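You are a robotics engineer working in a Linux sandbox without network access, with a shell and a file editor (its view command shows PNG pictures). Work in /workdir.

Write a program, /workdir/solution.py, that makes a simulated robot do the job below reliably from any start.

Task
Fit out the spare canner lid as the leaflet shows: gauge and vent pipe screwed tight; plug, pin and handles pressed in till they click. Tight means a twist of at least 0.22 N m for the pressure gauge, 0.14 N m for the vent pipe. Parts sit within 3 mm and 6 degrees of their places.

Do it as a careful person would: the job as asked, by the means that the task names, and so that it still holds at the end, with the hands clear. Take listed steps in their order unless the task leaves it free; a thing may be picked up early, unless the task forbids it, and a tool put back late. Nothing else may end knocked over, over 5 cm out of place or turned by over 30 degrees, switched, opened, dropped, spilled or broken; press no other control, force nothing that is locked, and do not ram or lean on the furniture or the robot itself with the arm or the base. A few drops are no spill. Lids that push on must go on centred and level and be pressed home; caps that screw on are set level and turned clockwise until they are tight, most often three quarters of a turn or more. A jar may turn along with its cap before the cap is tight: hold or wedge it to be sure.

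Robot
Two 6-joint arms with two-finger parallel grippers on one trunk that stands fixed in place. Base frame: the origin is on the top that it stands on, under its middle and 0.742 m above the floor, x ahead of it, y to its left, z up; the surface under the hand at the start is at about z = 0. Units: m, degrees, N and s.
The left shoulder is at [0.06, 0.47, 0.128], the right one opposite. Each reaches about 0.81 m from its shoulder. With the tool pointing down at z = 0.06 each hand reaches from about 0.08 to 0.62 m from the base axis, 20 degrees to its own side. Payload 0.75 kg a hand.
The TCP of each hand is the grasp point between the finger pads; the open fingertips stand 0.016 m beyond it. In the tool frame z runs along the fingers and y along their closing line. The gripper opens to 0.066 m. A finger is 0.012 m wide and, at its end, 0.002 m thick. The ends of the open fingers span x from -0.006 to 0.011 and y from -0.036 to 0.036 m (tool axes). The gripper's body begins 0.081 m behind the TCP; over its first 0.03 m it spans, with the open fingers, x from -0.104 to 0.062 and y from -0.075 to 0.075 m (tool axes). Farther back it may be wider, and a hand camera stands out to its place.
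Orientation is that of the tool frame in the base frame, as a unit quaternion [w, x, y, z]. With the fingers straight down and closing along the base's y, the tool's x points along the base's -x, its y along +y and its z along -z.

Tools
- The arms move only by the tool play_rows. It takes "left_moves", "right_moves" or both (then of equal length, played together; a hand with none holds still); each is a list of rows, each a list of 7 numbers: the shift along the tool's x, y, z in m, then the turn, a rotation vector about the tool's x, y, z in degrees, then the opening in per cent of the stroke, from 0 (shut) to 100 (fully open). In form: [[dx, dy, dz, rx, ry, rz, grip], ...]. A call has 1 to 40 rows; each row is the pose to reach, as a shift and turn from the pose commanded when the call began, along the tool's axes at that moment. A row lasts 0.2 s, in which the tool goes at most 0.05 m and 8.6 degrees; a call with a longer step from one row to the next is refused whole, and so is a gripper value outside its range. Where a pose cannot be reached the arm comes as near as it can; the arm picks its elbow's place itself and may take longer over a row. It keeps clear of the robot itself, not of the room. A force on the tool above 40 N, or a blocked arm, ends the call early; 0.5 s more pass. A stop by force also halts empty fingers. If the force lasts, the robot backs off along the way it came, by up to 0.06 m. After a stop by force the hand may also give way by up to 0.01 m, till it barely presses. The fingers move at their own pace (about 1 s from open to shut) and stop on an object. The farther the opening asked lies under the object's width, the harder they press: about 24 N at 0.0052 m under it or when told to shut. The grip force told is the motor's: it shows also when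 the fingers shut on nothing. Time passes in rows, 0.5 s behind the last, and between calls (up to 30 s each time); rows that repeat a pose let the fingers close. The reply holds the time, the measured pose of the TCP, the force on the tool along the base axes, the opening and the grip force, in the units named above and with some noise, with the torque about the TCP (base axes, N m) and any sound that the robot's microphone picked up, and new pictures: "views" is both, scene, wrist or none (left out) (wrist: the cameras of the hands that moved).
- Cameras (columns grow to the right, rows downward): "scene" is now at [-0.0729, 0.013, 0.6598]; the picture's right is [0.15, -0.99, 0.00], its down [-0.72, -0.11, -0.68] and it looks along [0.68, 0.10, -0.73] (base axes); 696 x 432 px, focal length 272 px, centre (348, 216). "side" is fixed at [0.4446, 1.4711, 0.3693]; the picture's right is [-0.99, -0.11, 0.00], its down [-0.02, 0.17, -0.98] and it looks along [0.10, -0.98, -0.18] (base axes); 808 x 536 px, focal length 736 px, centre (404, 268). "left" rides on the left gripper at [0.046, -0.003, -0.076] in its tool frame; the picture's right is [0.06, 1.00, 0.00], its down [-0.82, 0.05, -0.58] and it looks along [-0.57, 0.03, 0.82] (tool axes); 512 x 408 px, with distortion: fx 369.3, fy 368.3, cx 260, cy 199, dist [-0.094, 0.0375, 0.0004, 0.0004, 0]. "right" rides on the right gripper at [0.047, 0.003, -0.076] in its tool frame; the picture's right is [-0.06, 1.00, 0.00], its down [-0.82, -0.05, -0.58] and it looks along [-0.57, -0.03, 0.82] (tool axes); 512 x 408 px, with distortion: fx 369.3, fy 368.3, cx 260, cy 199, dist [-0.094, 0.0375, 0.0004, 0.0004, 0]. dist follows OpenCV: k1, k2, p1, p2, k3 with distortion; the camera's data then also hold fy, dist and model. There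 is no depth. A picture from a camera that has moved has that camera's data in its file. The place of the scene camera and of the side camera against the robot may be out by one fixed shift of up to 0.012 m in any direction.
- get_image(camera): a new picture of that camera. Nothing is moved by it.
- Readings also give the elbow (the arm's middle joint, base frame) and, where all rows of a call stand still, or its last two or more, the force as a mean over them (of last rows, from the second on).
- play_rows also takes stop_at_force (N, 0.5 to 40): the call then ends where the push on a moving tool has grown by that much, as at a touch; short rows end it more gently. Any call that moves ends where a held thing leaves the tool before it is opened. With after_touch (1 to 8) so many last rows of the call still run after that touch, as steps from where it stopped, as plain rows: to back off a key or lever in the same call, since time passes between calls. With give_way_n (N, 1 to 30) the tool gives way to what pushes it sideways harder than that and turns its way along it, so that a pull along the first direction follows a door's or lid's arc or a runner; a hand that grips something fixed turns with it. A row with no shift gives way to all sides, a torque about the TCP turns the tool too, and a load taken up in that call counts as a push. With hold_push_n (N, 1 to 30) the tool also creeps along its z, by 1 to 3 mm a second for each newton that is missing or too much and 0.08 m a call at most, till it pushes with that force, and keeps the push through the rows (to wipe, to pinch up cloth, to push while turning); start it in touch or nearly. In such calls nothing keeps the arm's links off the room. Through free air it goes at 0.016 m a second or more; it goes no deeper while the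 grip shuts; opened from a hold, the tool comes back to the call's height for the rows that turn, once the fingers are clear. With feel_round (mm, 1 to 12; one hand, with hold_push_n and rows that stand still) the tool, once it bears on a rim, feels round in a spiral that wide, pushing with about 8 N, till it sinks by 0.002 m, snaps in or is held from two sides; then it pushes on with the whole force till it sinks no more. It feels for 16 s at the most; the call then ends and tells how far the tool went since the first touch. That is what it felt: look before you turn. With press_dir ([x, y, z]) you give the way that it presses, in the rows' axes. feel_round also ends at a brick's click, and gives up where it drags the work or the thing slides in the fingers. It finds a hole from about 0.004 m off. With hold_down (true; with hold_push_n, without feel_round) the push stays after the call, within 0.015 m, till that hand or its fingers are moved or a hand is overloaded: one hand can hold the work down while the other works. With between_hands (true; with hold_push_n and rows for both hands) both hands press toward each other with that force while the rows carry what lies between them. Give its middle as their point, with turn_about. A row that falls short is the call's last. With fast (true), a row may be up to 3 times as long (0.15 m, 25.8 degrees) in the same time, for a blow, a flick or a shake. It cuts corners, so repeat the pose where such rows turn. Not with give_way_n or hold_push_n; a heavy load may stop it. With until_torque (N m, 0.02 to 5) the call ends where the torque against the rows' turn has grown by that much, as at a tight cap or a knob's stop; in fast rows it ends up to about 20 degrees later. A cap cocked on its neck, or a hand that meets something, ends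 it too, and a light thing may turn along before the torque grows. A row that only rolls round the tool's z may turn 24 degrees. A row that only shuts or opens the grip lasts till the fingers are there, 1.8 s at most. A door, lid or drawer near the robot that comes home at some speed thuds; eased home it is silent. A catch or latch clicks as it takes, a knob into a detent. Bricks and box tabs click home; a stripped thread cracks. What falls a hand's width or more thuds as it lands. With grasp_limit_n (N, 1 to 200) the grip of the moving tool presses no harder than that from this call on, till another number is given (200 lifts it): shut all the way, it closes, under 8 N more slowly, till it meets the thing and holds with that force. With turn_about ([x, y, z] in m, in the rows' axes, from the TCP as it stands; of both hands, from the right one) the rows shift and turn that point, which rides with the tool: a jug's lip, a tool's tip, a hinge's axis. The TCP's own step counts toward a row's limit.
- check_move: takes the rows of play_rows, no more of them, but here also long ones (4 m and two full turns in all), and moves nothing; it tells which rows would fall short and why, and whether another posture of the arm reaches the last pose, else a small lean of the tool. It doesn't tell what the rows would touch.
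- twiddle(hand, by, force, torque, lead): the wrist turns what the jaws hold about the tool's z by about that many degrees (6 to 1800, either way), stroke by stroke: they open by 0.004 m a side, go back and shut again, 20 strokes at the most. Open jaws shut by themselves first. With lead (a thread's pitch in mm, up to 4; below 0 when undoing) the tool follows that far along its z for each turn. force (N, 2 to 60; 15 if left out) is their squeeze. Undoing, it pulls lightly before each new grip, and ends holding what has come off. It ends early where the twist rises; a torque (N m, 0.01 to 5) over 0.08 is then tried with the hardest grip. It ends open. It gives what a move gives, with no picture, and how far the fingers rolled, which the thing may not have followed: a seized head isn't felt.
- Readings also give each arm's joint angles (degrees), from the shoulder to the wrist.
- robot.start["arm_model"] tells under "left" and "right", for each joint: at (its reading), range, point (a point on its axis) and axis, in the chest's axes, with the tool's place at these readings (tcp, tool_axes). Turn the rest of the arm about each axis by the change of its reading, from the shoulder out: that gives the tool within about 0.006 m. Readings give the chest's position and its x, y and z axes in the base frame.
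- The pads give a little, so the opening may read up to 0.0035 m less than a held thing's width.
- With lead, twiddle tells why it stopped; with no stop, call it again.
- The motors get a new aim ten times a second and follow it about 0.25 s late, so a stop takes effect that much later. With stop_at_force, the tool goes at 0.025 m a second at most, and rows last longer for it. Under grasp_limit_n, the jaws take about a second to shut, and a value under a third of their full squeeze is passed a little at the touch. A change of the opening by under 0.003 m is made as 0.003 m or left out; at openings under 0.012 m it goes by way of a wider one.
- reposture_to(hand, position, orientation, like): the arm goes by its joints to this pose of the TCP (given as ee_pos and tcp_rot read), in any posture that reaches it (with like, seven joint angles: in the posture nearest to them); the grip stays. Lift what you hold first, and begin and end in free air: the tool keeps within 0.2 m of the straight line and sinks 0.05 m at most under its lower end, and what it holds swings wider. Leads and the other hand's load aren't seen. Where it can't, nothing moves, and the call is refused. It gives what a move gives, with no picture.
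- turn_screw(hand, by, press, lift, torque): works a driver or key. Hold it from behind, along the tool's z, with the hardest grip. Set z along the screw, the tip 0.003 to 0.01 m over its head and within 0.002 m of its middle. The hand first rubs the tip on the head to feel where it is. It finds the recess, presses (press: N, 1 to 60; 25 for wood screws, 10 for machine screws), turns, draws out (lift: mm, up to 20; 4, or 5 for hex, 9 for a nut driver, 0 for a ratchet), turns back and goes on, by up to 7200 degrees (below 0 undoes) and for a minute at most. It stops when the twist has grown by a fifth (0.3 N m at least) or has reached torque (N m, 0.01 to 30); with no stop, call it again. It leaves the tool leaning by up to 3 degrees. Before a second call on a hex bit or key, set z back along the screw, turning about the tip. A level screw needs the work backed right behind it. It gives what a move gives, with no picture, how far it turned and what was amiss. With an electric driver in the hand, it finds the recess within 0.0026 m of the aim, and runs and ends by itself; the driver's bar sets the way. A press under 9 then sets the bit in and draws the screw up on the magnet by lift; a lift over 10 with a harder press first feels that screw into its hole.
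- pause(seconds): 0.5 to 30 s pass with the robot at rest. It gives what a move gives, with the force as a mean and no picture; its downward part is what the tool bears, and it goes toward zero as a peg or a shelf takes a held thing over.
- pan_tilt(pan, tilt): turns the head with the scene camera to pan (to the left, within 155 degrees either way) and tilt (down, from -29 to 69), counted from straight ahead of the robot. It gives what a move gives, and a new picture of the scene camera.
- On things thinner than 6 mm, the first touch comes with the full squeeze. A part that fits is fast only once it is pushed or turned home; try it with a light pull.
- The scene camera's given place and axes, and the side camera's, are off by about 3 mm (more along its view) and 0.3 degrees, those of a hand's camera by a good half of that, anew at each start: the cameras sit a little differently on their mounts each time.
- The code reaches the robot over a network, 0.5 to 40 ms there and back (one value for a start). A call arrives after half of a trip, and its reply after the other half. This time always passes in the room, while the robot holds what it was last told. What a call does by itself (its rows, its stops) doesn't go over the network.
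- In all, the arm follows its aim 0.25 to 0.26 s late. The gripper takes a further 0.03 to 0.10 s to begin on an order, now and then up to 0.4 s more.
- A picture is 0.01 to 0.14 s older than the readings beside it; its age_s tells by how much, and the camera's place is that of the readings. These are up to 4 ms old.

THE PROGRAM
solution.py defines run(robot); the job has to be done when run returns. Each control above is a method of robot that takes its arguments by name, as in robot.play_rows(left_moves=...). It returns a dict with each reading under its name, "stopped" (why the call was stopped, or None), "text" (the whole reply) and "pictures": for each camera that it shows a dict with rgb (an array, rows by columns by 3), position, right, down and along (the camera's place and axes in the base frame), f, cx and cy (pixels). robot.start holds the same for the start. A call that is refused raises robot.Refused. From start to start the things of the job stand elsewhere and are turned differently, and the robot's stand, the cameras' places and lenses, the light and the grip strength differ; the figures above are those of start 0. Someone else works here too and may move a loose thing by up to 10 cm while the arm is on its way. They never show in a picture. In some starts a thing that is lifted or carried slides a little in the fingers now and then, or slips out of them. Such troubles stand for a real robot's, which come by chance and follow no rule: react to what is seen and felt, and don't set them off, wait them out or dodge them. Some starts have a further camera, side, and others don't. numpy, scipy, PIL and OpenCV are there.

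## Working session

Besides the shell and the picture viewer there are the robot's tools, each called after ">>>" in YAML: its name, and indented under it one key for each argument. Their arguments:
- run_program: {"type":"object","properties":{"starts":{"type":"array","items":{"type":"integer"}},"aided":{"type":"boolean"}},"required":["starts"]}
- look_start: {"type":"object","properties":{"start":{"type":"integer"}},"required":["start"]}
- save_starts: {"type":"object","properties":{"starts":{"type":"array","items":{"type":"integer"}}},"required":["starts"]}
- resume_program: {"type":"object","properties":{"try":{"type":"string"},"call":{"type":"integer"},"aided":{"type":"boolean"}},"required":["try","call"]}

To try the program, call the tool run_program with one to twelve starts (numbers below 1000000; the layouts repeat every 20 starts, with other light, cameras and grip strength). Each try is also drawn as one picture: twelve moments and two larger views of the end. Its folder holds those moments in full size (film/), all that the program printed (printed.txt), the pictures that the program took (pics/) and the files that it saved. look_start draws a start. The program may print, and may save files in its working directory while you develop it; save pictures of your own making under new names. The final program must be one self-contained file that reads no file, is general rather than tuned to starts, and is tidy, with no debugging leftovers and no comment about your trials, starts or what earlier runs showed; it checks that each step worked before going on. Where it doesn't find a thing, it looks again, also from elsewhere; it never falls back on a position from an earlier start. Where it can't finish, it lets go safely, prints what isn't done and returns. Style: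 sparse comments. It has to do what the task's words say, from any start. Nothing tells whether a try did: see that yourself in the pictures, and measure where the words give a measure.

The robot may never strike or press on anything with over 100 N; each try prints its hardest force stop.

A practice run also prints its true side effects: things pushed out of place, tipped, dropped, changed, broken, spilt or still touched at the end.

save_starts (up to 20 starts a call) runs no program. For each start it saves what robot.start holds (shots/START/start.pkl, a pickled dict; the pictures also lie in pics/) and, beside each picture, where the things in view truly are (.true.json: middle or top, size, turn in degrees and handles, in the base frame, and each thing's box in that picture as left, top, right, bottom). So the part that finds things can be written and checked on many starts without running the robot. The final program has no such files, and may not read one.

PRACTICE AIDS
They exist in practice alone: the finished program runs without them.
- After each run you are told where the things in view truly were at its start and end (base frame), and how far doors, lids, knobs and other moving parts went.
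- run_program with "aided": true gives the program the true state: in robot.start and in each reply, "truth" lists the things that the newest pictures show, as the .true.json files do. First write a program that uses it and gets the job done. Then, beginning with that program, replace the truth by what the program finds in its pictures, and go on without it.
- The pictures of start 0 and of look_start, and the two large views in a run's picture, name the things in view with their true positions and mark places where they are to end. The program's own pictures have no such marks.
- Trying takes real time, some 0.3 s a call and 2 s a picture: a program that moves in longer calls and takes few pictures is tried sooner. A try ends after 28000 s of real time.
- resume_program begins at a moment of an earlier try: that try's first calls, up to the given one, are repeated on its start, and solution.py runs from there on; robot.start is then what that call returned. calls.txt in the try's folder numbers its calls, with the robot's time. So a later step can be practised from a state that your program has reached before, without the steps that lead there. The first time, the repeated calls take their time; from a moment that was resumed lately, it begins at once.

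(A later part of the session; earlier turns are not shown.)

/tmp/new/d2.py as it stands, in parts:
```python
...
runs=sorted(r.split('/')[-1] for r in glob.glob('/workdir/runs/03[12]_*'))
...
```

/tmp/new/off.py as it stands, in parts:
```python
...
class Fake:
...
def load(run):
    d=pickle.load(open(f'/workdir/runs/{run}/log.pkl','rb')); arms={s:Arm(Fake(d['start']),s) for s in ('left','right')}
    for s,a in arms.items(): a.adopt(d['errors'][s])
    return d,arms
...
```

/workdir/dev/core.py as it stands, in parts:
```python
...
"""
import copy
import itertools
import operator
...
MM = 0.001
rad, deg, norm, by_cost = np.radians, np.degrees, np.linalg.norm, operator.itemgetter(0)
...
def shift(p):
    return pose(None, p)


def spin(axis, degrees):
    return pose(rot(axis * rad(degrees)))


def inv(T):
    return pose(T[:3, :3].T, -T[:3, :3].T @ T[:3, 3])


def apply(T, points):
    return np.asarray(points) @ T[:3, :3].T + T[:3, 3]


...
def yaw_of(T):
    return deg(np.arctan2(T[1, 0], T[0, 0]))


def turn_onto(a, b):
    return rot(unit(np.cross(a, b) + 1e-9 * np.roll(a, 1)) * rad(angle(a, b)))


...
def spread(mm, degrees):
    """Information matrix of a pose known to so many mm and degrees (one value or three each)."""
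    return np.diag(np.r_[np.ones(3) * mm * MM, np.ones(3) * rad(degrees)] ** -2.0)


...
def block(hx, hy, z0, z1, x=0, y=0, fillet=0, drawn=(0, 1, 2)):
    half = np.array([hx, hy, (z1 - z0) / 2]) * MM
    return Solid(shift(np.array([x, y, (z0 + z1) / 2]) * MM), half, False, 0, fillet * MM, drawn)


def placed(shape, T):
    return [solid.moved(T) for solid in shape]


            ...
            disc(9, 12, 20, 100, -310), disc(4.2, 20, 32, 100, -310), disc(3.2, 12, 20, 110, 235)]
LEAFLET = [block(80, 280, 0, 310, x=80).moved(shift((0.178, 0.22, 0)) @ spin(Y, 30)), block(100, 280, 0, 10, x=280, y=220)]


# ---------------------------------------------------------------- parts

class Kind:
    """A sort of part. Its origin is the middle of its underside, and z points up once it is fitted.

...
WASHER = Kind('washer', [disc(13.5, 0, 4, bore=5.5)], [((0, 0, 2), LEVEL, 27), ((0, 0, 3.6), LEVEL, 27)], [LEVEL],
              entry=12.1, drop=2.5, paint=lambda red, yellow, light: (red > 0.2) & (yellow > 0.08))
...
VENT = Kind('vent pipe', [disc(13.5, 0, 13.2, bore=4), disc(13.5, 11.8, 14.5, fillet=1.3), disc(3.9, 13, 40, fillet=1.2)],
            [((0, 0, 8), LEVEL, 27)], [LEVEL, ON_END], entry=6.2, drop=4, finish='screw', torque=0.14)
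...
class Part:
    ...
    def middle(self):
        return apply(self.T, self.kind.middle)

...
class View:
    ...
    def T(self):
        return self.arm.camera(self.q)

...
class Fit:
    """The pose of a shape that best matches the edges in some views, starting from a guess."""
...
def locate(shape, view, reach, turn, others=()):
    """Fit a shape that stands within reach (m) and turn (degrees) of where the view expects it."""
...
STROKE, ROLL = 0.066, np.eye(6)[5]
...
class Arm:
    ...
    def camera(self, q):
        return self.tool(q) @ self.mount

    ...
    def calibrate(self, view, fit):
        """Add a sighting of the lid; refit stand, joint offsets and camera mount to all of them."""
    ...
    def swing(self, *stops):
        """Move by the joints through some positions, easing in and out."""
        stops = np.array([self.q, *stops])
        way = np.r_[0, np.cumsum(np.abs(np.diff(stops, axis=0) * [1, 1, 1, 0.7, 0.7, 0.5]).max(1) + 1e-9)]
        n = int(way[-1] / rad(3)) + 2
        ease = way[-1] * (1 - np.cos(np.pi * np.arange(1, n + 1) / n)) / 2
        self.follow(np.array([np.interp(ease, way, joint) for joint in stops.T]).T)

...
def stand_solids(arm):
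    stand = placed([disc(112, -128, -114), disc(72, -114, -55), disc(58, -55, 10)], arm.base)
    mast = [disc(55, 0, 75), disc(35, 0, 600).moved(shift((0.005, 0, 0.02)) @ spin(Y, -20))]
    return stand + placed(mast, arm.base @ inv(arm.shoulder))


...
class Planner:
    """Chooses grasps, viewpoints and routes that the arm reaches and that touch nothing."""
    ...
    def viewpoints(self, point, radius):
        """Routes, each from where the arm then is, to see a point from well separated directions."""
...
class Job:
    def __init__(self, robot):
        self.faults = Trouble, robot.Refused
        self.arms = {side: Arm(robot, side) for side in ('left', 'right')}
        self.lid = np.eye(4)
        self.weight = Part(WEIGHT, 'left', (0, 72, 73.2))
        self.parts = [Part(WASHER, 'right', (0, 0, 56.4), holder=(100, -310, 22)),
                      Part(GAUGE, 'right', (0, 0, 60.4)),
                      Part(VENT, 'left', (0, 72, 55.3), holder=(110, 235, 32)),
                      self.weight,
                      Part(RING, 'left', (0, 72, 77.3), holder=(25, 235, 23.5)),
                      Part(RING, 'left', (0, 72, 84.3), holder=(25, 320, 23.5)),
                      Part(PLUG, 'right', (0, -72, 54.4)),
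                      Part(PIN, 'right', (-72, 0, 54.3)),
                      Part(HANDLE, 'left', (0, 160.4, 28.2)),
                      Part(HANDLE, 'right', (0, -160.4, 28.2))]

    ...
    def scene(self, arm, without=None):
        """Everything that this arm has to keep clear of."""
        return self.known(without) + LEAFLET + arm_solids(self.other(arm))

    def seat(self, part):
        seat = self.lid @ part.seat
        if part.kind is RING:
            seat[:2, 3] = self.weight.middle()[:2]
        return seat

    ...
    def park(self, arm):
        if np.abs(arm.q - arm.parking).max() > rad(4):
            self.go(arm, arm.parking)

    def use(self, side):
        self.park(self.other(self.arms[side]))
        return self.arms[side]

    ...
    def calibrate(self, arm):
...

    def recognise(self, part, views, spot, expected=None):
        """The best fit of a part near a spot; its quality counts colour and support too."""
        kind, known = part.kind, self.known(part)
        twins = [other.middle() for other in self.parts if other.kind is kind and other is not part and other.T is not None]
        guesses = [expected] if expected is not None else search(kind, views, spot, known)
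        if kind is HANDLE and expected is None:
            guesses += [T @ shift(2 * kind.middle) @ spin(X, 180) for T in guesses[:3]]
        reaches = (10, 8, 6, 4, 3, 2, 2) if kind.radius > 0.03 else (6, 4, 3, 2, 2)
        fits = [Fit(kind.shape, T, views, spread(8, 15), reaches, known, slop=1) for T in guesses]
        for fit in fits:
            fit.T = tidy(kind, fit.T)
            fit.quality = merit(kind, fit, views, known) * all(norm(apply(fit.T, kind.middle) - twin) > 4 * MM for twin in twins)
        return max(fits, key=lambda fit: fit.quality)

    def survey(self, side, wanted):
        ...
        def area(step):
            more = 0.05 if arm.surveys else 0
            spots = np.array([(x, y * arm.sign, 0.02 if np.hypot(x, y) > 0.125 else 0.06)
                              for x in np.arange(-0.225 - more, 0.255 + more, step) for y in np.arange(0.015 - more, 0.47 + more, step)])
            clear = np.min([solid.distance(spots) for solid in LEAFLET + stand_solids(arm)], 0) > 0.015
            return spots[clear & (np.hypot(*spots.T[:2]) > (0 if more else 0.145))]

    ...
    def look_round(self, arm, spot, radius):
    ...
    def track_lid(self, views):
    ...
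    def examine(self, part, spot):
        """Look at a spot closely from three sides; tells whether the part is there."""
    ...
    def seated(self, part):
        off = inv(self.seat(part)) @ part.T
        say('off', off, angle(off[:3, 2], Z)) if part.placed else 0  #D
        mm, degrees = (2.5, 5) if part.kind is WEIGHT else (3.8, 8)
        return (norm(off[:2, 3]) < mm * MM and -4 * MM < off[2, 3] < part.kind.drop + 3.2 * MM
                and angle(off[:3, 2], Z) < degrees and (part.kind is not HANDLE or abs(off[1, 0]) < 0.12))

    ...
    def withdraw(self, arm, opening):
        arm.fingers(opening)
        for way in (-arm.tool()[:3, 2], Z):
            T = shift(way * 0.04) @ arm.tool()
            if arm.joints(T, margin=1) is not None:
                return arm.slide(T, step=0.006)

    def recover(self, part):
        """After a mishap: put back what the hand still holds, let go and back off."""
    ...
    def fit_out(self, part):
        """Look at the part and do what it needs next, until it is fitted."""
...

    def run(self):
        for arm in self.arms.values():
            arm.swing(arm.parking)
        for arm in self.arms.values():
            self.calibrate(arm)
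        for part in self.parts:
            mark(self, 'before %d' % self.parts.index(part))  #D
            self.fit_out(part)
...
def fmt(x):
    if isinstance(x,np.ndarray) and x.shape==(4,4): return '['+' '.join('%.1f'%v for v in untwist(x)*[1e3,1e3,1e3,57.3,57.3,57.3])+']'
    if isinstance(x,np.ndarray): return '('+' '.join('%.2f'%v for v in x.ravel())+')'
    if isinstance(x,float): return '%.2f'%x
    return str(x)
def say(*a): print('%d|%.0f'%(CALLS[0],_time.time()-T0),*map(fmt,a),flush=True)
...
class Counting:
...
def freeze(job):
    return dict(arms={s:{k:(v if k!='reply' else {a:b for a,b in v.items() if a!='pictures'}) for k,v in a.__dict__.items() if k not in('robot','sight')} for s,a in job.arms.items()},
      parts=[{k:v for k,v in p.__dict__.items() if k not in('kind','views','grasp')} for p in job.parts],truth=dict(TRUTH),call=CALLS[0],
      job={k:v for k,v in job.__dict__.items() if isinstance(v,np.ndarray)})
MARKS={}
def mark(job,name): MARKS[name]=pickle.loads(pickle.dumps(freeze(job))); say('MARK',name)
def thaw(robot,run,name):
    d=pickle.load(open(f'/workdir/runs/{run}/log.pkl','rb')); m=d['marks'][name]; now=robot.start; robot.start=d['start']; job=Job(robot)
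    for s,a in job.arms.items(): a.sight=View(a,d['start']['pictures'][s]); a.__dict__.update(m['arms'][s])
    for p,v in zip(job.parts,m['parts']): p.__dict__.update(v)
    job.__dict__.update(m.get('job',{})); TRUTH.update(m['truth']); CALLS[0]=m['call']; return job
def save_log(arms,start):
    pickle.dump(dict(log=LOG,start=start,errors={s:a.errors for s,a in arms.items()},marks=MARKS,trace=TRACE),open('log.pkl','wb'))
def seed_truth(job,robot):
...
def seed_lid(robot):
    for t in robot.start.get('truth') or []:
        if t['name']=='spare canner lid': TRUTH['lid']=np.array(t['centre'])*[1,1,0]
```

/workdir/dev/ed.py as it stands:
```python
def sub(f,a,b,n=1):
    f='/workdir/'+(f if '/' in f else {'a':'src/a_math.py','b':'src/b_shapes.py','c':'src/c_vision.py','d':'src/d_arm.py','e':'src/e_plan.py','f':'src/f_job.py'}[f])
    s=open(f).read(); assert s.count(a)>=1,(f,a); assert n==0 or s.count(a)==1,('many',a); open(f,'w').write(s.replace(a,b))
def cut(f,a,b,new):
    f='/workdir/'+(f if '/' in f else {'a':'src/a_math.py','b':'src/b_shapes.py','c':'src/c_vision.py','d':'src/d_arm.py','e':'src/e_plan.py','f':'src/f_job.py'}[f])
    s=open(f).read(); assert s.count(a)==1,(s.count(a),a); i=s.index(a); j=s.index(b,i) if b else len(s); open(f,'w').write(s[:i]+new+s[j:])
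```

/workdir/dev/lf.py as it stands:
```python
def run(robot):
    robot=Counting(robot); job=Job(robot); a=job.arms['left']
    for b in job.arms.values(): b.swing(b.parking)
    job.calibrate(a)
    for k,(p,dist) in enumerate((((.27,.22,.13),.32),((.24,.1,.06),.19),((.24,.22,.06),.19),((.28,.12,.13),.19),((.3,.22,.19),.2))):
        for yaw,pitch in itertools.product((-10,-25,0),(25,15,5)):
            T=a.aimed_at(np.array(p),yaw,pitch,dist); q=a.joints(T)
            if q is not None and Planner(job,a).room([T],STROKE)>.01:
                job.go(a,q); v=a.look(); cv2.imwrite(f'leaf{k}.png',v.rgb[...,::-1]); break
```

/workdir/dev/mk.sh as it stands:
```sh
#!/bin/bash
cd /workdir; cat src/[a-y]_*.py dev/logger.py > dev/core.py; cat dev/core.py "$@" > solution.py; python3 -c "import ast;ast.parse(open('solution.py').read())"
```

```bash
cd /workdir; cat > /tmp/e1.py <<'E'
from ed import *
cut('b','LEAFLET = [','\n\n\n# ---------------------------------------------------------------- parts','''LEAFLET = [block(1.5, 210, 0, 304, x=1.5).moved(shift((0.19, 0.22, 0.002)) @ spin(Y, 30))]


def behind_leaflet(ahead, aside):
    """The room that the leaflet's stand takes up, with so many mm to spare."""
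    return [block(80, 210 + aside, 0, 310, x=80).moved(shift((0.19 - ahead * MM, 0.22, 0)) @ spin(Y, 30)),
            block(100, 210 + aside, 0, 10, x=292 - ahead, y=220)]''')
sub('f',"        self.lid = np.eye(4)\n","        self.lid, self.leaflet = np.eye(4), behind_leaflet(12, 70)\n")
sub('f',"self.known(without) + LEAFLET + arm","self.known(without) + self.leaflet + arm")
sub('f',"for solid in LEAFLET + stand_solids(arm)], 0) > 0.015","for solid in self.leaflet + stand_solids(arm)], 0) > 0.015")
sub('f',"    def recognise(self, part","""    def find_leaflet(self):
        \"\"\"Parts may lie close beside the leaflet; until its corner is seen it gets a wide berth.\"\"\"
        views, known = self.look_round(self.use('right'), np.array([0.19, 0, 0.03]), 0.1), self.known()
        fits = [Fit(LEAFLET, locate(LEAFLET, view, 0.048, 3, known).T * LEVEL_ONLY, views,
                    spread((10, 10, 0.3), (0.05, 0.05, 2)), (16, 10, 6, 4, 3, 2), known) for view in views]
        fit = max(fits, key=lambda fit: fit.quality, default=None)
        say('leaflet', fit and fit.quality, fit and fit.count, fit and apply(fit.T, (0.19, 0.01, 0)) * 1e3)  #D
        if fit and fit.quality > 0.6 and fit.count > 150:
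            self.leaflet = placed(behind_leaflet(6, 8), fit.T)

    def recognise(self, part""")
sub('f',"locate(LEAFLET, view, 0.048, 3, known).T * LEVEL_ONLY, views,","on_table(locate(LEAFLET, view, 0.048, 3, known).T), views,")
sub('a',"def turn_onto(a, b):","""def on_table(T):
    return shift(T[:3, 3] * [1, 1, 0]) @ spin(Z, yaw_of(T))


def turn_onto(a, b):""")
cut('f',"    def run(self):",None,'''    def inspect(self):
        """Look over the finished lid; a part that seems out of place is looked at closely."""
        for side in self.arms:
            arm = self.use(side)
            views = self.look_round(arm, np.array([0, 0.09 * arm.sign, 0.06]), 0.08)
            self.track_lid(views)
            for part in self.parts:
                if part.kind not in (WASHER, VENT) and (part.seat[1, 3] > 0) == (side == 'left'):
                    fit = self.recognise(part, views, part.middle(), part.T)
                    moved = norm(apply(fit.T, part.kind.middle) - part.middle())
                    say('inspect', part.kind.name, fit.quality, fit.count, inv(self.seat(part)) @ fit.T)  #D
                    if fit.quality < 0.35 or moved > 3 * MM:
                        part.done = part.caught = self.examine(part, part.middle()) and self.seated(part)

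    def run(self):
        for arm in self.arms.values():
            arm.swing(arm.parking)
        for arm in self.arms.values():
            self.calibrate(arm)
        self.find_leaflet()
        for _ in range(3):
            for part in self.parts:
                if not part.done:
                    mark(self, 'before %d' % self.parts.index(part))  #D
                    self.fit_out(part)
            mark(self, 'before 10')  #D
            self.inspect()
            if all(part.done for part in self.parts):
                return

    def stand_clear(self):
        """Put down whatever is held and take both hands away from the work."""
        for part in self.parts:
            if part.in_hand is not None:
                with contextlib.suppress(*self.faults):
                    self.recover(part)
        for arm in self.arms.values():
            for _ in range(3):
                with contextlib.suppress(*self.faults):
                    self.park(arm)
                    break
                with contextlib.suppress(*self.faults):
                    self.withdraw(arm, STROKE)
''')
sub('a',"import copy\n","import contextlib\nimport copy\n")
open('/workdir/src/z_run.py','w').write('''

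def run(robot):
    robot = Counting(robot); seed_lid(robot)  #D
    job = Job(robot)
    try:
        job.run()
    except (Lost, *job.faults) as fault:
        print('Stopped:', fault)
    finally:
        job.stand_clear()
        save_log(job.arms, robot.start)  #D
    missing = [part.kind.name for part in job.parts if not part.done]
    print('Not done: ' + ', '.join(missing) if missing else 'The lid is fitted out.')
''')
sub('/workdir/dev/logger.py'[9:],"if isinstance(v,np.ndarray)})","if isinstance(v,np.ndarray)},leaflet=job.leaflet[0].T@inv(behind_leaflet(6,8)[0].T) if job.leaflet[0].half[1]<.25 else None)")
sub('dev/logger.py',"CALLS[0]=m['call']; return job","CALLS[0]=m['call']\n    if m.get('leaflet') is not None: job.leaflet=placed(behind_leaflet(6,8),m['leaflet'])\n    return job")
E
PYTHONPATH=dev python3 /tmp/e1.py; cat > dev/res.py <<'E'
def run(robot):
    robot=Counting(robot); job=thaw(robot,RUN,NAME); start=pickle.load(open(f'/workdir/runs/{RUN}/log.pkl','rb'))['start']
    try:
        for k in ORDER or range(int(NAME.split()[1]),11):
            mark(job,'before %d'%k); job.fit_out(job.parts[k]) if k<10 else job.inspect()
        say('ALL DONE')
    except (Lost,*job.faults) as e: say('GAVE UP',e)
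    finally: job.stand_clear(); save_log(job.arms,start)
E
dev/mk.sh src/z_run.py; cat > dev/lf3.py <<'E'
from off import *
import core
from d2 import runs
for run in runs[:20:3]:
    d,arms=load(run); job=Job(Fake(d['start'])); job.arms=arms
    for a in arms.values(): a.q=a.parking
    a=arms['right']; out=[]
    for stops in itertools.islice(Planner(job,a).viewpoints(np.array([.19,0,.03]),.1),3):
        a.q=stops[-1]; out.append(fmt(a.camera(a.q)[:3,3]*1e3))
    print(run,out)
E
cd dev; python3 lf3.py
```

```text
031_start21 ['(98.56 -144.94 212.02)', '(205.62 -1.46 279.51)', '(18.76 6.72 212.02)']
031_start25 ['(98.45 -144.46 212.34)', '(27.01 -51.81 212.34)', '(54.56 -104.44 212.34)']
031_start28 ['(54.56 -104.78 212.15)', '(153.60 -167.32 212.15)', '(98.57 -144.78 212.15)']
032_start31 ['(54.71 -104.72 212.29)', '(153.68 -167.19 212.29)', '(98.68 -144.68 212.29)']
032_start34 ['(98.98 -144.24 212.79)', '(204.56 -1.83 279.57)', '(19.58 6.70 212.79)']
032_start37 ['(53.92 -104.08 212.07)', '(152.65 -167.20 212.07)', '(97.72 -144.35 212.07)']
032_start40 ['(54.22 -103.93 212.38)', '(152.79 -166.90 212.38)', '(97.95 -144.10 212.38)']
```

>>> run_program:
  starts: [39,60,64,74]
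  aided: true

```text
start 39: the program ran to its end; ended at 1287 s after 598 calls; force stops 0; side effects: none; picture: runs/038_start39/film.png
truly, at the start (base frame, m): gauge washer middle [0.445, -0.315, 0.022], turned -90.0 degrees; regulator weight middle [0.44, 0.354, 0.037], turned -25.0 degrees; weight ring middle [0.37, 0.23, 0.024], turned -90.0 degrees; weight ring middle [0.37, 0.315, 0.024], turned -90.0 degrees; pressure gauge middle [0.555, -0.062, 0.011], turned 135.0 degrees; vent pipe middle [0.217, 0.317, 0.026], turned 67.0 degrees; safety plug middle [0.428, -0.396, 0.01], turned 105.0 degrees; lock pin middle [0.5, -0.261, 0.02], turned 101.0 degrees; lid handle middle [0.298, 0.304, 0.023], turned -169.0 degrees; lid handle middle [0.294, -0.306, 0.023], turned 148.0 degrees; spare canner lid middle [0.345, -0.005, 0.042], turned -90.0 degrees; canner board middle [0.355, -0.005, 0.016], turned -90.0 degrees; canner leaflet middle [0.636, 0.231, 0.133], turned -90.0 degrees
truly, at the end (base frame, m): gauge washer middle [0.354, 0.005, 0.054], turned 100.0 degrees; regulator weight middle [0.44, 0.354, 0.037], turned -25.0 degrees; weight ring middle [0.37, 0.23, 0.024], turned -90.0 degrees; weight ring middle [0.37, 0.315, 0.024], turned -90.0 degrees; pressure gauge middle [0.555, -0.062, 0.011], turned 135.0 degrees; vent pipe middle [0.211, 0.317, 0.026], turned 170.0 degrees; safety plug middle [0.428, -0.396, 0.01], turned 105.0 degrees; lock pin middle [0.497, -0.262, 0.02], turned -172.0 degrees; lid handle middle [0.298, 0.304, 0.023], turned -169.0 degrees; lid handle middle [0.294, -0.306, 0.023], turned 148.0 degrees
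0.0 0.1 -0.0] 25.10 true-est (0.23 0.05 -0.40) tilt 178/0.8 yaw -17.0
508|1264 aside 0.06 123 (-0.05 -0.06 -0.03)
517|1275   settled [0.3 0.8 17.4 0.1 -0.4 -0.0]
526|1287   settled [0.5 -0.2 12.9 0.0 0.0 0.1]
527|1289   to 10.58 [0.3 -0.9 9.6 -0.1 0.2 0.1]
528|1291   to 7.56 [0.4 -0.9 7.9 -0.2 0.1 0.1]
529|1294   to 4.54 [0.5 -1.3 4.2 -0.5 0.0 0.1]
530|1296   to 1.52 [0.9 -1.2 3.7 -0.4 -0.1 0.1]
531|1299   to -1.50 [0.5 -1.7 2.9 -0.6 0.1 0.1]
541|1315 lid 0.11 772 [-0.0 0.8 0.0 0.0 -0.0 0.2]
541|1318 examine washer 3 (0.31 0.88) (0.06 4.42 57.37) true-est (-0.06 -0.42 -0.37) tilt 168/12.3 yaw -22.0
541|1318 off [-0.2 4.1 -1.0 -13.2 -7.1 -122.8] 12.26
541|1327 plan washer 2.52 (1, -12, 2.5, 0) direct
544|1338 pre 0.90 119 0.90 [0.2 0.0 0.4 0.4 0.0 0.0] [0.1 0.1 0.3 0.1 -0.1 0.0]
556|1348 at [-1.1 1.0 1.7 -0.5 0.1 -0.0]
557|1350 grip [-1.2 1.2 1.6 -0.6 0.1 -0.0] 25.80 27.00 33.00
559|1354 held 0.82 187 [-0.3 -0.1 -0.1 -0.0 -1.3 -0.0] 25.80 true-est (-0.28 -0.16 -0.66) tilt 167/14.1 yaw -22.0
562|1373 held 0.87 188 [-0.0 -0.1 -0.0 -0.0 -0.6 -0.0] 25.80 true-est (-0.36 -0.40 -0.82) tilt 179/0.5 yaw 102.0
562|1373 aside 0.11 121 (0.60 -0.16 0.02)
567|1380   settled [0.0 0.2 16.1 -0.0 -0.2 -0.2]
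569|1382   settled [0.3 -0.0 14.4 0.3 -0.3 0.1]
570|1384   to 10.58 [-0.3 -0.3 13.4 0.1 -0.0 0.3]
571|1387   to 7.56 [0.4 0.0 13.3 0.4 0.2 0.0]
573|1402   STOPPED stopped in row 3 (right hand): it sank and bears again, or is held from two sides; the commanded pose is now the measured one
574|1404   felt [5.3 6.7 4.2 2.0 -1.0 -0.9]
577|1411 held 0.85 187 [-0.0 -0.1 -0.0 -0.0 -0.4 -0.0] 25.80 true-est (0.34 -0.26 -1.18) tilt 178/0.1 yaw 102.0
577|1411 aside 0.18 126 (0.64 -0.41 0.03)
580|1416   settled [-0.7 -0.2 17.0 0.1 0.0 0.2]
582|1420   settled [0.3 -0.3 13.4 0.0 -0.2 -0.1]
583|1422   to 10.58 [0.4 -0.4 13.3 0.1 -0.1 -0.2]
584|1424   to 7.56 [1.0 -0.0 13.2 0.3 -0.1 -0.3]
586|1460   STOPPED stopped in row 3 (right hand): it sank and bears again, or is held from two sides; the commanded pose is now the measured one
587|1462   felt [8.9 9.4 -4.4 0.6 0.3 -1.8]
596|1479 lid 0.09 593 [0.3 -0.3 0.0 0.0 -0.0 0.5]
596|1479 examine washer 3 (0.93) (8.63 10.18 54.35) true-est (0.37 -0.18 -0.35) tilt 180/0.4 yaw 100.0
596|1479 off [8.6 10.2 -4.1 -0.1 -0.3 -28.7] 0.35
596|1490 plan washer inf None direct
596|1490 TROUBLE washer no way to grasp it
Stopped: could not fit the washer: no way to grasp it
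Not done: washer, gauge, vent pipe, weight, ring, ring, plug, pin, handle, handle

start 60: the program ran to its end; ended at 6268 s after 4101 calls; force stops 0; side effects: none; picture: runs/038_start60/film.png
truly, at the start (base frame, m): gauge washer middle [0.445, -0.315, 0.022], turned -90.0 degrees; regulator weight middle [0.483, 0.219, 0.037], turned 171.0 degrees; weight ring middle [0.37, 0.23, 0.024], turned -90.0 degrees; weight ring middle [0.37, 0.315, 0.024], turned -90.0 degrees; pressure gauge middle [0.514, -0.273, 0.023], turned -19.0 degrees; vent pipe middle [0.195, 0.298, 0.026], turned -145.0 degrees; safety plug middle [0.543, -0.19, 0.01], turned -31.0 degrees; lock pin middle [0.438, -0.403, 0.007], turned -169.0 degrees; lid handle middle [0.298, 0.24, 0.023], turned -31.0 degrees; lid handle middle [0.226, -0.272, 0.023], turned 142.0 degrees; spare canner lid middle [0.345, -0.005, 0.042], turned -90.0 degrees; canner board middle [0.355, -0.005, 0.016], turned -90.0 degrees; canner leaflet middle [0.632, 0.2, 0.133], turned -91.0 degrees
truly, at the end (base frame, m): gauge washer middle [0.351, -0.008, 0.058], turned 17.0 degrees; regulator weight middle [0.483, 0.22, 0.037], turned 171.0 degrees; weight ring middle [0.37, 0.231, 0.024], turned -90.0 degrees; weight ring middle [0.37, 0.316, 0.024], turned -90.0 degrees; pressure gauge middle [0.35, -0.007, 0.099], turned -117.0 degrees; vent pipe middle [0.347, 0.064, 0.072], turned 102.0 degrees; safety plug middle [0.543, -0.19, 0.01], turned -31.0 degrees; lock pin middle [0.438, -0.403, 0.007], turned -169.0 degrees; lid handle middle [0.298, 0.241, 0.023], turned -31.0 degrees; lid handle middle [0.226, -0.271, 0.023], turned 142.0 degrees
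36) 0.08 25.90
3855|6653   stroke 913.80 (-0.89 69.72 75.12) 0.05 25.90
3860|6663   stroke 996.86 (-1.89 68.20 74.31) 0.07 25.60
3866|6674   stroke 1079.81 (-2.22 71.28 74.60) 0.02 25.20
3872|6686   stroke 1162.51 (-1.79 69.51 74.55) 0.08 24.80
3876|6696   stroke 1245.87 (-1.31 70.90 74.26) 0.06 25.60
3881|6706   stroke 1329.33 (-1.68 68.10 75.42) 0.06 25.90
3890|6716   stroke 1412.45 (-0.10 69.19 78.13) 0.05 25.90
3895|6728   stroke 1495.74 (0.65 72.39 74.15) 0.06 25.60
3901|6740   stroke 1578.44 (-3.55 67.84 74.10) 0.06 25.20
3910|6750   stroke 1662.27 (1.55 67.86 76.91) 0.09 25.20
3919|6764   stroke 1745.88 (0.20 72.05 73.93) 0.08 25.20
3928|6779   stroke 1829.29 (-2.84 67.25 74.78) 0.08 25.90
3933|6787   stroke 1913.18 (0.15 68.25 76.65) 0.05 25.90
3942|6802   stroke 1996.86 (-0.06 67.44 75.15) 0.02 25.60
3946|6810   stroke 2080.32 (-0.47 68.73 75.08) 0.06 25.20
3950|6819   stroke 2163.72 (-1.16 67.84 75.38) 0.03 25.20
3959|6833   stroke 2247.33 (-2.20 70.41 74.15) 0.02 25.20
3965|6846   stroke 2330.73 (-1.37 68.63 74.99) 0.09 25.60
3969|6857   stroke 2414.08 (-2.57 69.74 74.22) 0.05 25.90
3976|6872   stroke 2497.24 (-0.28 70.65 74.99) 0.05 25.90
3981|6882   stroke 2580.68 (0.34 67.63 76.24) 0.05 25.60
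3990|6893   stroke 2664.07 (0.22 70.23 76.90) 0.04 25.20
3995|6904   stroke 2747.21 (-4.35 66.42 74.40) 0.08 25.20
4001|6921   stroke 2831.11 (-1.67 69.53 74.70) 0.06 25.20
4008|6931   stroke 2914.13 (0.12 71.25 76.31) 0.06 25.90
4013|6944   stroke 2998.16 (-3.16 68.12 74.72) 0.04 25.90
4022|6958   stroke 3081.87 (-1.24 66.54 77.76) 0.09 25.90
4027|6972   stroke 3165.18 (-0.01 72.14 73.32) 0.08 25.60
4035|6983   stroke 3248.79 (-2.40 70.20 74.95) 0.07 25.20
4041|6993   stroke 3331.84 (-3.17 68.41 76.15) 0.06 24.80
4046|7001   stroke 3415.48 (-0.58 70.94 74.62) 0.04 25.60
4051|7010   stroke 3499.63 (-1.59 70.42 74.75) 0.04 25.90
4055|7019   stroke 3583.28 (-1.08 69.32 74.81) 0.05 25.90
4059|7030   stroke 3666.89 (-1.98 70.13 74.95) 0.06 25.90
4064|7042   stroke 3750.41 (0.60 72.13 75.03) 0.06 25.60
4071|7053   stroke 3833.36 (0.72 69.13 75.48) 0.01 25.20
4077|7065   stroke 3916.00 (-2.98 69.92 73.75) 0.07 25.20
4084|7076   stroke 3999.40 (-0.97 68.83 76.10) 0.04 25.60
4090|7084   stroke 4083.03 (-1.18 69.12 75.62) 0.07 25.90
4097|7094   stroke 4166.58 (0.63 69.74 76.20) 0.03 25.90
4097|7094 TROUBLE vent pipe it does not get tight
Stopped: could not fit the vent pipe: it does not get tight
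Not done: vent pipe, weight, ring, ring, plug, pin, handle, handle

start 64: the program ran to its end; ended at 1373 s after 960 calls; force stops 0; side effects: none; picture: runs/038_start64/film.png
truly, at the start (base frame, m): gauge washer middle [0.395, -0.315, 0.022], turned -90.0 degrees; regulator weight middle [0.432, 0.265, 0.037], turned -94.0 degrees; weight ring middle [0.32, 0.23, 0.024], turned -90.0 degrees; weight ring middle [0.32, 0.315, 0.024], turned -90.0 degrees; pressure gauge middle [0.484, -0.172, 0.019], turned -128.0 degrees; vent pipe middle [0.107, 0.123, 0.01], turned -37.0 degrees; safety plug middle [0.442, -0.314, 0.022], turned -146.0 degrees; lock pin middle [0.321, -0.286, 0.02], turned 61.0 degrees; lid handle middle [0.18, 0.281, 0.023], turned 71.0 degrees; lid handle middle [0.185, -0.336, 0.023], turned -40.0 degrees; spare canner lid middle [0.295, -0.005, 0.042], turned -90.0 degrees; canner board middle [0.305, -0.005, 0.016], turned -90.0 degrees; canner leaflet middle [0.575, 0.215, 0.133], turned -90.0 degrees
truly, at the end (base frame, m): gauge washer middle [0.297, 0.004, 0.058], turned -70.0 degrees; regulator weight middle [0.432, 0.265, 0.037], turned -94.0 degrees; weight ring middle [0.32, 0.23, 0.024], turned -90.0 degrees; weight ring middle [0.32, 0.315, 0.024], turned -90.0 degrees; pressure gauge middle [0.297, 0.005, 0.099], turned -103.0 degrees; vent pipe middle [0.301, 0.057, 0.074], turned 99.0 degrees; safety plug middle [0.442, -0.314, 0.022], turned -145.0 degrees; lock pin middle [0.324, -0.286, 0.02], turned -14.0 degrees; lid handle middle [0.18, 0.281, 0.023], turned 71.0 degrees; lid handle middle [0.186, -0.336, 0.023], turned -36.0 degrees; canner leaflet middle [0.575, 0.215,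 0.133], turned -90.0 degrees
0 -0.5 -0.1]
881|1473   to 4.63 [-1.2 -0.2 6.1 0.2 0.2 0.2]
882|1476   to 1.57 [-2.3 0.2 6.4 0.3 0.6 0.2]
884|1489   STOPPED stopped in row 3 (left hand): it sank and bears again, or is held from two sides; the commanded pose is now the measured one
885|1492   felt [-9.3 0.5 -5.5 0.8 2.9 0.1]
894|1508 lid 0.19 554 [1.1 3.1 -0.0 -0.0 -0.0 2.0]
894|1508 examine vent pipe 3 (0.56) (3.03 67.74 74.10) true-est (1.97 -2.74 -0.10) tilt 10/2.2 yaw 96.0
894|1508 off [5.3 -7.2 -1.2 -1.3 -2.0 -67.6] 2.22
894|1512 plan vent pipe 0.98 (0, 0, 2.5, 0) direct
897|1521 pre 0.44 250 0.49 [-0.5 -0.1 2.4 -0.3 0.9 -0.0] [-0.4 0.0 1.7 -0.1 0.2 -0.0]
903|1526 at [0.3 0.2 0.3 0.3 0.3 0.1]
904|1528 grip [-0.4 1.9 0.1 -0.0 0.2 0.1] 25.60 27.00 32.90
906|1532 held 0.45 250 [-0.2 -0.1 -1.3 -0.5 -3.6 0.0] 25.60 true-est (1.55 -2.79 -0.36) tilt 9/5.6 yaw 95.0
908|1536 held 0.47 252 [-0.2 -0.2 0.6 -0.6 0.3 0.0] 25.60 true-est (1.87 -3.46 -1.90) tilt 14/0.2 yaw 88.0
908|1536 aside 0.17 284 (0.08 0.00 -0.22)
910|1540   settled [0.1 -0.4 10.4 0.1 -0.1 -0.0]
915|1546   settled [-0.4 0.2 7.0 0.1 -0.2 -0.2]
916|1547   to 4.63 [0.7 -0.9 7.3 -0.2 -0.4 0.3]
917|1549   to 1.57 [1.8 -0.7 5.1 -0.1 -0.9 0.3]
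918|1552   to -1.50 [2.6 -0.6 4.6 -0.1 -1.2 0.5]
921|1596   felt [15.3 4.2 -2.4 -0.1 -2.7 -2.6]
931|1616 lid 0.17 477 [-0.1 3.1 -0.0 -0.0 -0.0 1.6]
931|1618 examine vent pipe 3 (0.29 0.68) (5.82 64.93 74.63) true-est (0.18 0.07 -0.63) tilt 9/8.4 yaw 83.0
931|1618 off [5.7 -7.3 -0.4 9.7 -4.2 132.7] 8.40
931|1622 plan vent pipe 0.93 (0, 12, 4, 0) direct
934|1631 pre 0.68 248 0.70 [-0.3 -0.3 -0.0 -1.5 -0.0 -0.0] [-0.1 -0.3 -0.1 -1.5 -0.0 -0.0]
940|1635 at [0.5 -0.0 0.5 -0.2 0.5 0.1]
941|1636 grip [1.1 0.5 0.6 -0.2 0.7 0.1] 25.00 27.00 32.30
943|1641 held 0.58 204 [0.4 0.3 1.0 -1.1 -0.8 0.0] 25.00 true-est (-0.59 -0.35 -1.07) tilt 10/8.5 yaw 83.0
945|1645 held 0.61 205 [-0.1 0.2 -0.0 -1.2 -0.2 0.0] 25.00 true-est (0.04 -0.25 -0.50) tilt 1/0.3 yaw 100.0
945|1645 aside 0.07 189 (0.34 -0.04 -0.21)
948|1649   settled [0.5 -0.3 10.1 -0.2 0.1 -0.0]
952|1652   settled [-0.1 0.2 7.5 -0.1 0.2 0.2]
953|1654   to 4.63 [0.4 1.2 6.4 0.2 0.1 -0.6]
954|1656   to 1.57 [-0.1 1.4 5.6 0.3 0.3 -0.5]
956|1674   STOPPED stopped in row 3 (left hand): it sank and bears again, or is held from two sides; the commanded pose is now the measured one
957|1676   felt [-10.8 5.2 -4.0 1.5 2.1 -1.0]
Stopped: could not fit the vent pipe: it does not stay in its place
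Not done: vent pipe, weight, ring, ring, plug, pin, handle, handle

start 74: the program ran to its end; ended at 578 s after 342 calls; force stops 0; side effects: none; picture: runs/038_start74/film.png
truly, at the start (base frame, m): gauge washer middle [0.345, -0.315, 0.022], turned -90.0 degrees; regulator weight middle [0.187, 0.391, 0.015], turned 0.0 degrees; weight ring middle [0.27, 0.23, 0.024], turned -90.0 degrees; weight ring middle [0.27, 0.315, 0.024], turned -90.0 degrees; pressure gauge middle [0.293, -0.376, 0.02], turned 93.0 degrees; vent pipe middle [0.355, 0.23, 0.032], turned -90.0 degrees; safety plug middle [0.395, -0.263, 0.022], turned -121.0 degrees; lock pin middle [0.425, -0.244, 0.013], turned -51.0 degrees; lid handle middle [0.098, 0.276, 0.023], turned -177.0 degrees; lid handle middle [0.12, -0.249, 0.023], turned 16.0 degrees; spare canner lid middle [0.245, -0.005, 0.042], turned -90.0 degrees; canner board middle [0.255, -0.005, 0.016], turned -90.0 degrees; canner leaflet middle [0.533, 0.194, 0.133], turned -88.0 degrees
truly, at the end (base frame, m): gauge washer middle [0.251, -0.005, 0.058], turned 117.0 degrees; regulator weight middle [0.187, 0.391, 0.015], turned 0.0 degrees; weight ring middle [0.269, 0.23, 0.024], turned -90.0 degrees; weight ring middle [0.269, 0.315, 0.024], turned -90.0 degrees; pressure gauge middle [0.251, -0.005, 0.102], turned -16.0 degrees; vent pipe middle [0.354, 0.23, 0.032], turned -90.0 degrees; safety plug middle [0.394, -0.263, 0.022], turned -121.0 degrees; lock pin middle [0.425, -0.244, 0.013], turned -51.0 degrees; lid handle middle [0.097, 0.276, 0.023], turned -177.0 degrees; lid handle middle [0.119, -0.249, 0.023], turned 16.0 degrees; canner leaflet middle [0.533, 0.194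, 0.133], turned -88.0 degrees
0.3]
70|202   to 1.52 [0.0 -0.1 3.2 -0.3 0.2 0.3]
71|203   to -1.50 [-0.2 -0.0 -0.0 -0.3 0.3 0.4]
81|218 lid 0.59 679 [1.0 0.1 0.0 -0.0 -0.0 -0.1]
81|219 examine washer 3 (0.76) (0.82 -0.65 58.68) true-est (-0.82 -0.35 -0.68) tilt 0/1.3 yaw -42.0
81|219 off [-0.2 -0.7 0.3 -1.5 -0.7 -131.9] 1.32
81|219 MARK before 1
87|235 examine gauge 3 (0.75) (47.28 -370.24 20.58) true-est (0.72 -0.76 -0.58) tilt 89/89.0 yaw 93.0
142|251 plan gauge 3.15 (2, 40, 6, 180) direct
144|254 pre 0.68 220 0.72 [-0.3 0.1 0.3 1.0 -0.6 -1.4] [-0.3 -0.2 0.2 0.0 -0.2 -0.1]
148|258 at [0.2 -0.5 0.4 0.3 0.1 0.2]
149|259 grip [0.3 -0.3 0.3 0.2 0.0 0.1] 54.30 56.00 32.80
151|263 held 0.70 418 [1.4 -0.0 -0.1 0.0 1.6 0.0] 54.30 true-est (1.18 -0.91 0.55) tilt 89/90.3 yaw 93.0
153|271 held 0.59 417 [0.1 0.1 -0.1 -0.1 0.6 -0.2] 54.30 true-est (-2.04 0.67 0.10) tilt 1/0.7 yaw 91.0
153|271 aside 0.00 0 (0.00 0.00 0.00)
156|275   settled [0.2 0.1 11.2 0.3 0.3 -0.2]
161|279   settled [0.2 0.3 7.9 0.2 -0.1 0.2]
162|280   to 4.90 [0.6 -0.5 6.9 -0.2 -0.5 -0.1]
163|281   to 1.70 [0.2 -0.6 5.7 -0.5 -0.4 -0.1]
165|289   STOPPED stopped in row 3 (right hand): it sank and bears again, or is held from two sides; the commanded pose is now the measured one
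166|291   felt [0.9 -1.7 -0.2 -1.0 -1.3 -0.4]
174|306 lid 0.59 656 [0.4 -0.6 0.0 -0.0 -0.0 0.2]
174|306 examine gauge 3 (0.67) (0.34 -0.42 102.72) true-est (-0.34 0.42 0.28) tilt 0/0.1 yaw 90.0
174|306 off [-0.0 0.1 3.4 -0.0 0.1 88.9] 0.08
174|306 dial -1 0.64 0.11 128.07414
174|306 window -168 168
182|326   back 2.87 true-est (5.63 -6.41 3.65) tilt 0/0.0 yaw -113.0
189|336   back -0.13 true-est (4.63 -6.41 4.65) tilt 0/0.0 yaw -83.0
190|339   stroke 16.02 (7.67 -2.38 123.49) 0.09 21.30
201|366   stroke 196.03 (8.65 1.49 120.76) 0.15 21.30
208|392   stroke 375.89 (6.60 -9.74 120.61) 0.13 21.30
218|412 TROUBLE gauge missed
221|418 window -168 168
230|433 TROUBLE gauge missed
233|439 window -168 168
242|450 TROUBLE gauge missed
245|455 window -168 168
254|468 TROUBLE gauge missed
257|473 window -168 168
266|484 TROUBLE gauge missed
269|489 window -168 168
278|501 TROUBLE gauge missed
281|505 window -168 168
290|516 TROUBLE gauge missed
293|521 window -168 168
302|534 TROUBLE gauge missed
305|540 window -168 168
314|556 TROUBLE gauge missed
317|561 window -168 168
326|577 TROUBLE gauge missed
329|582 window -168 168
338|598 TROUBLE gauge missed
Stopped: could not fit the gauge: missed
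Not done: gauge, vent pipe, weight, ring, ring, plug, pin, handle, handle
```

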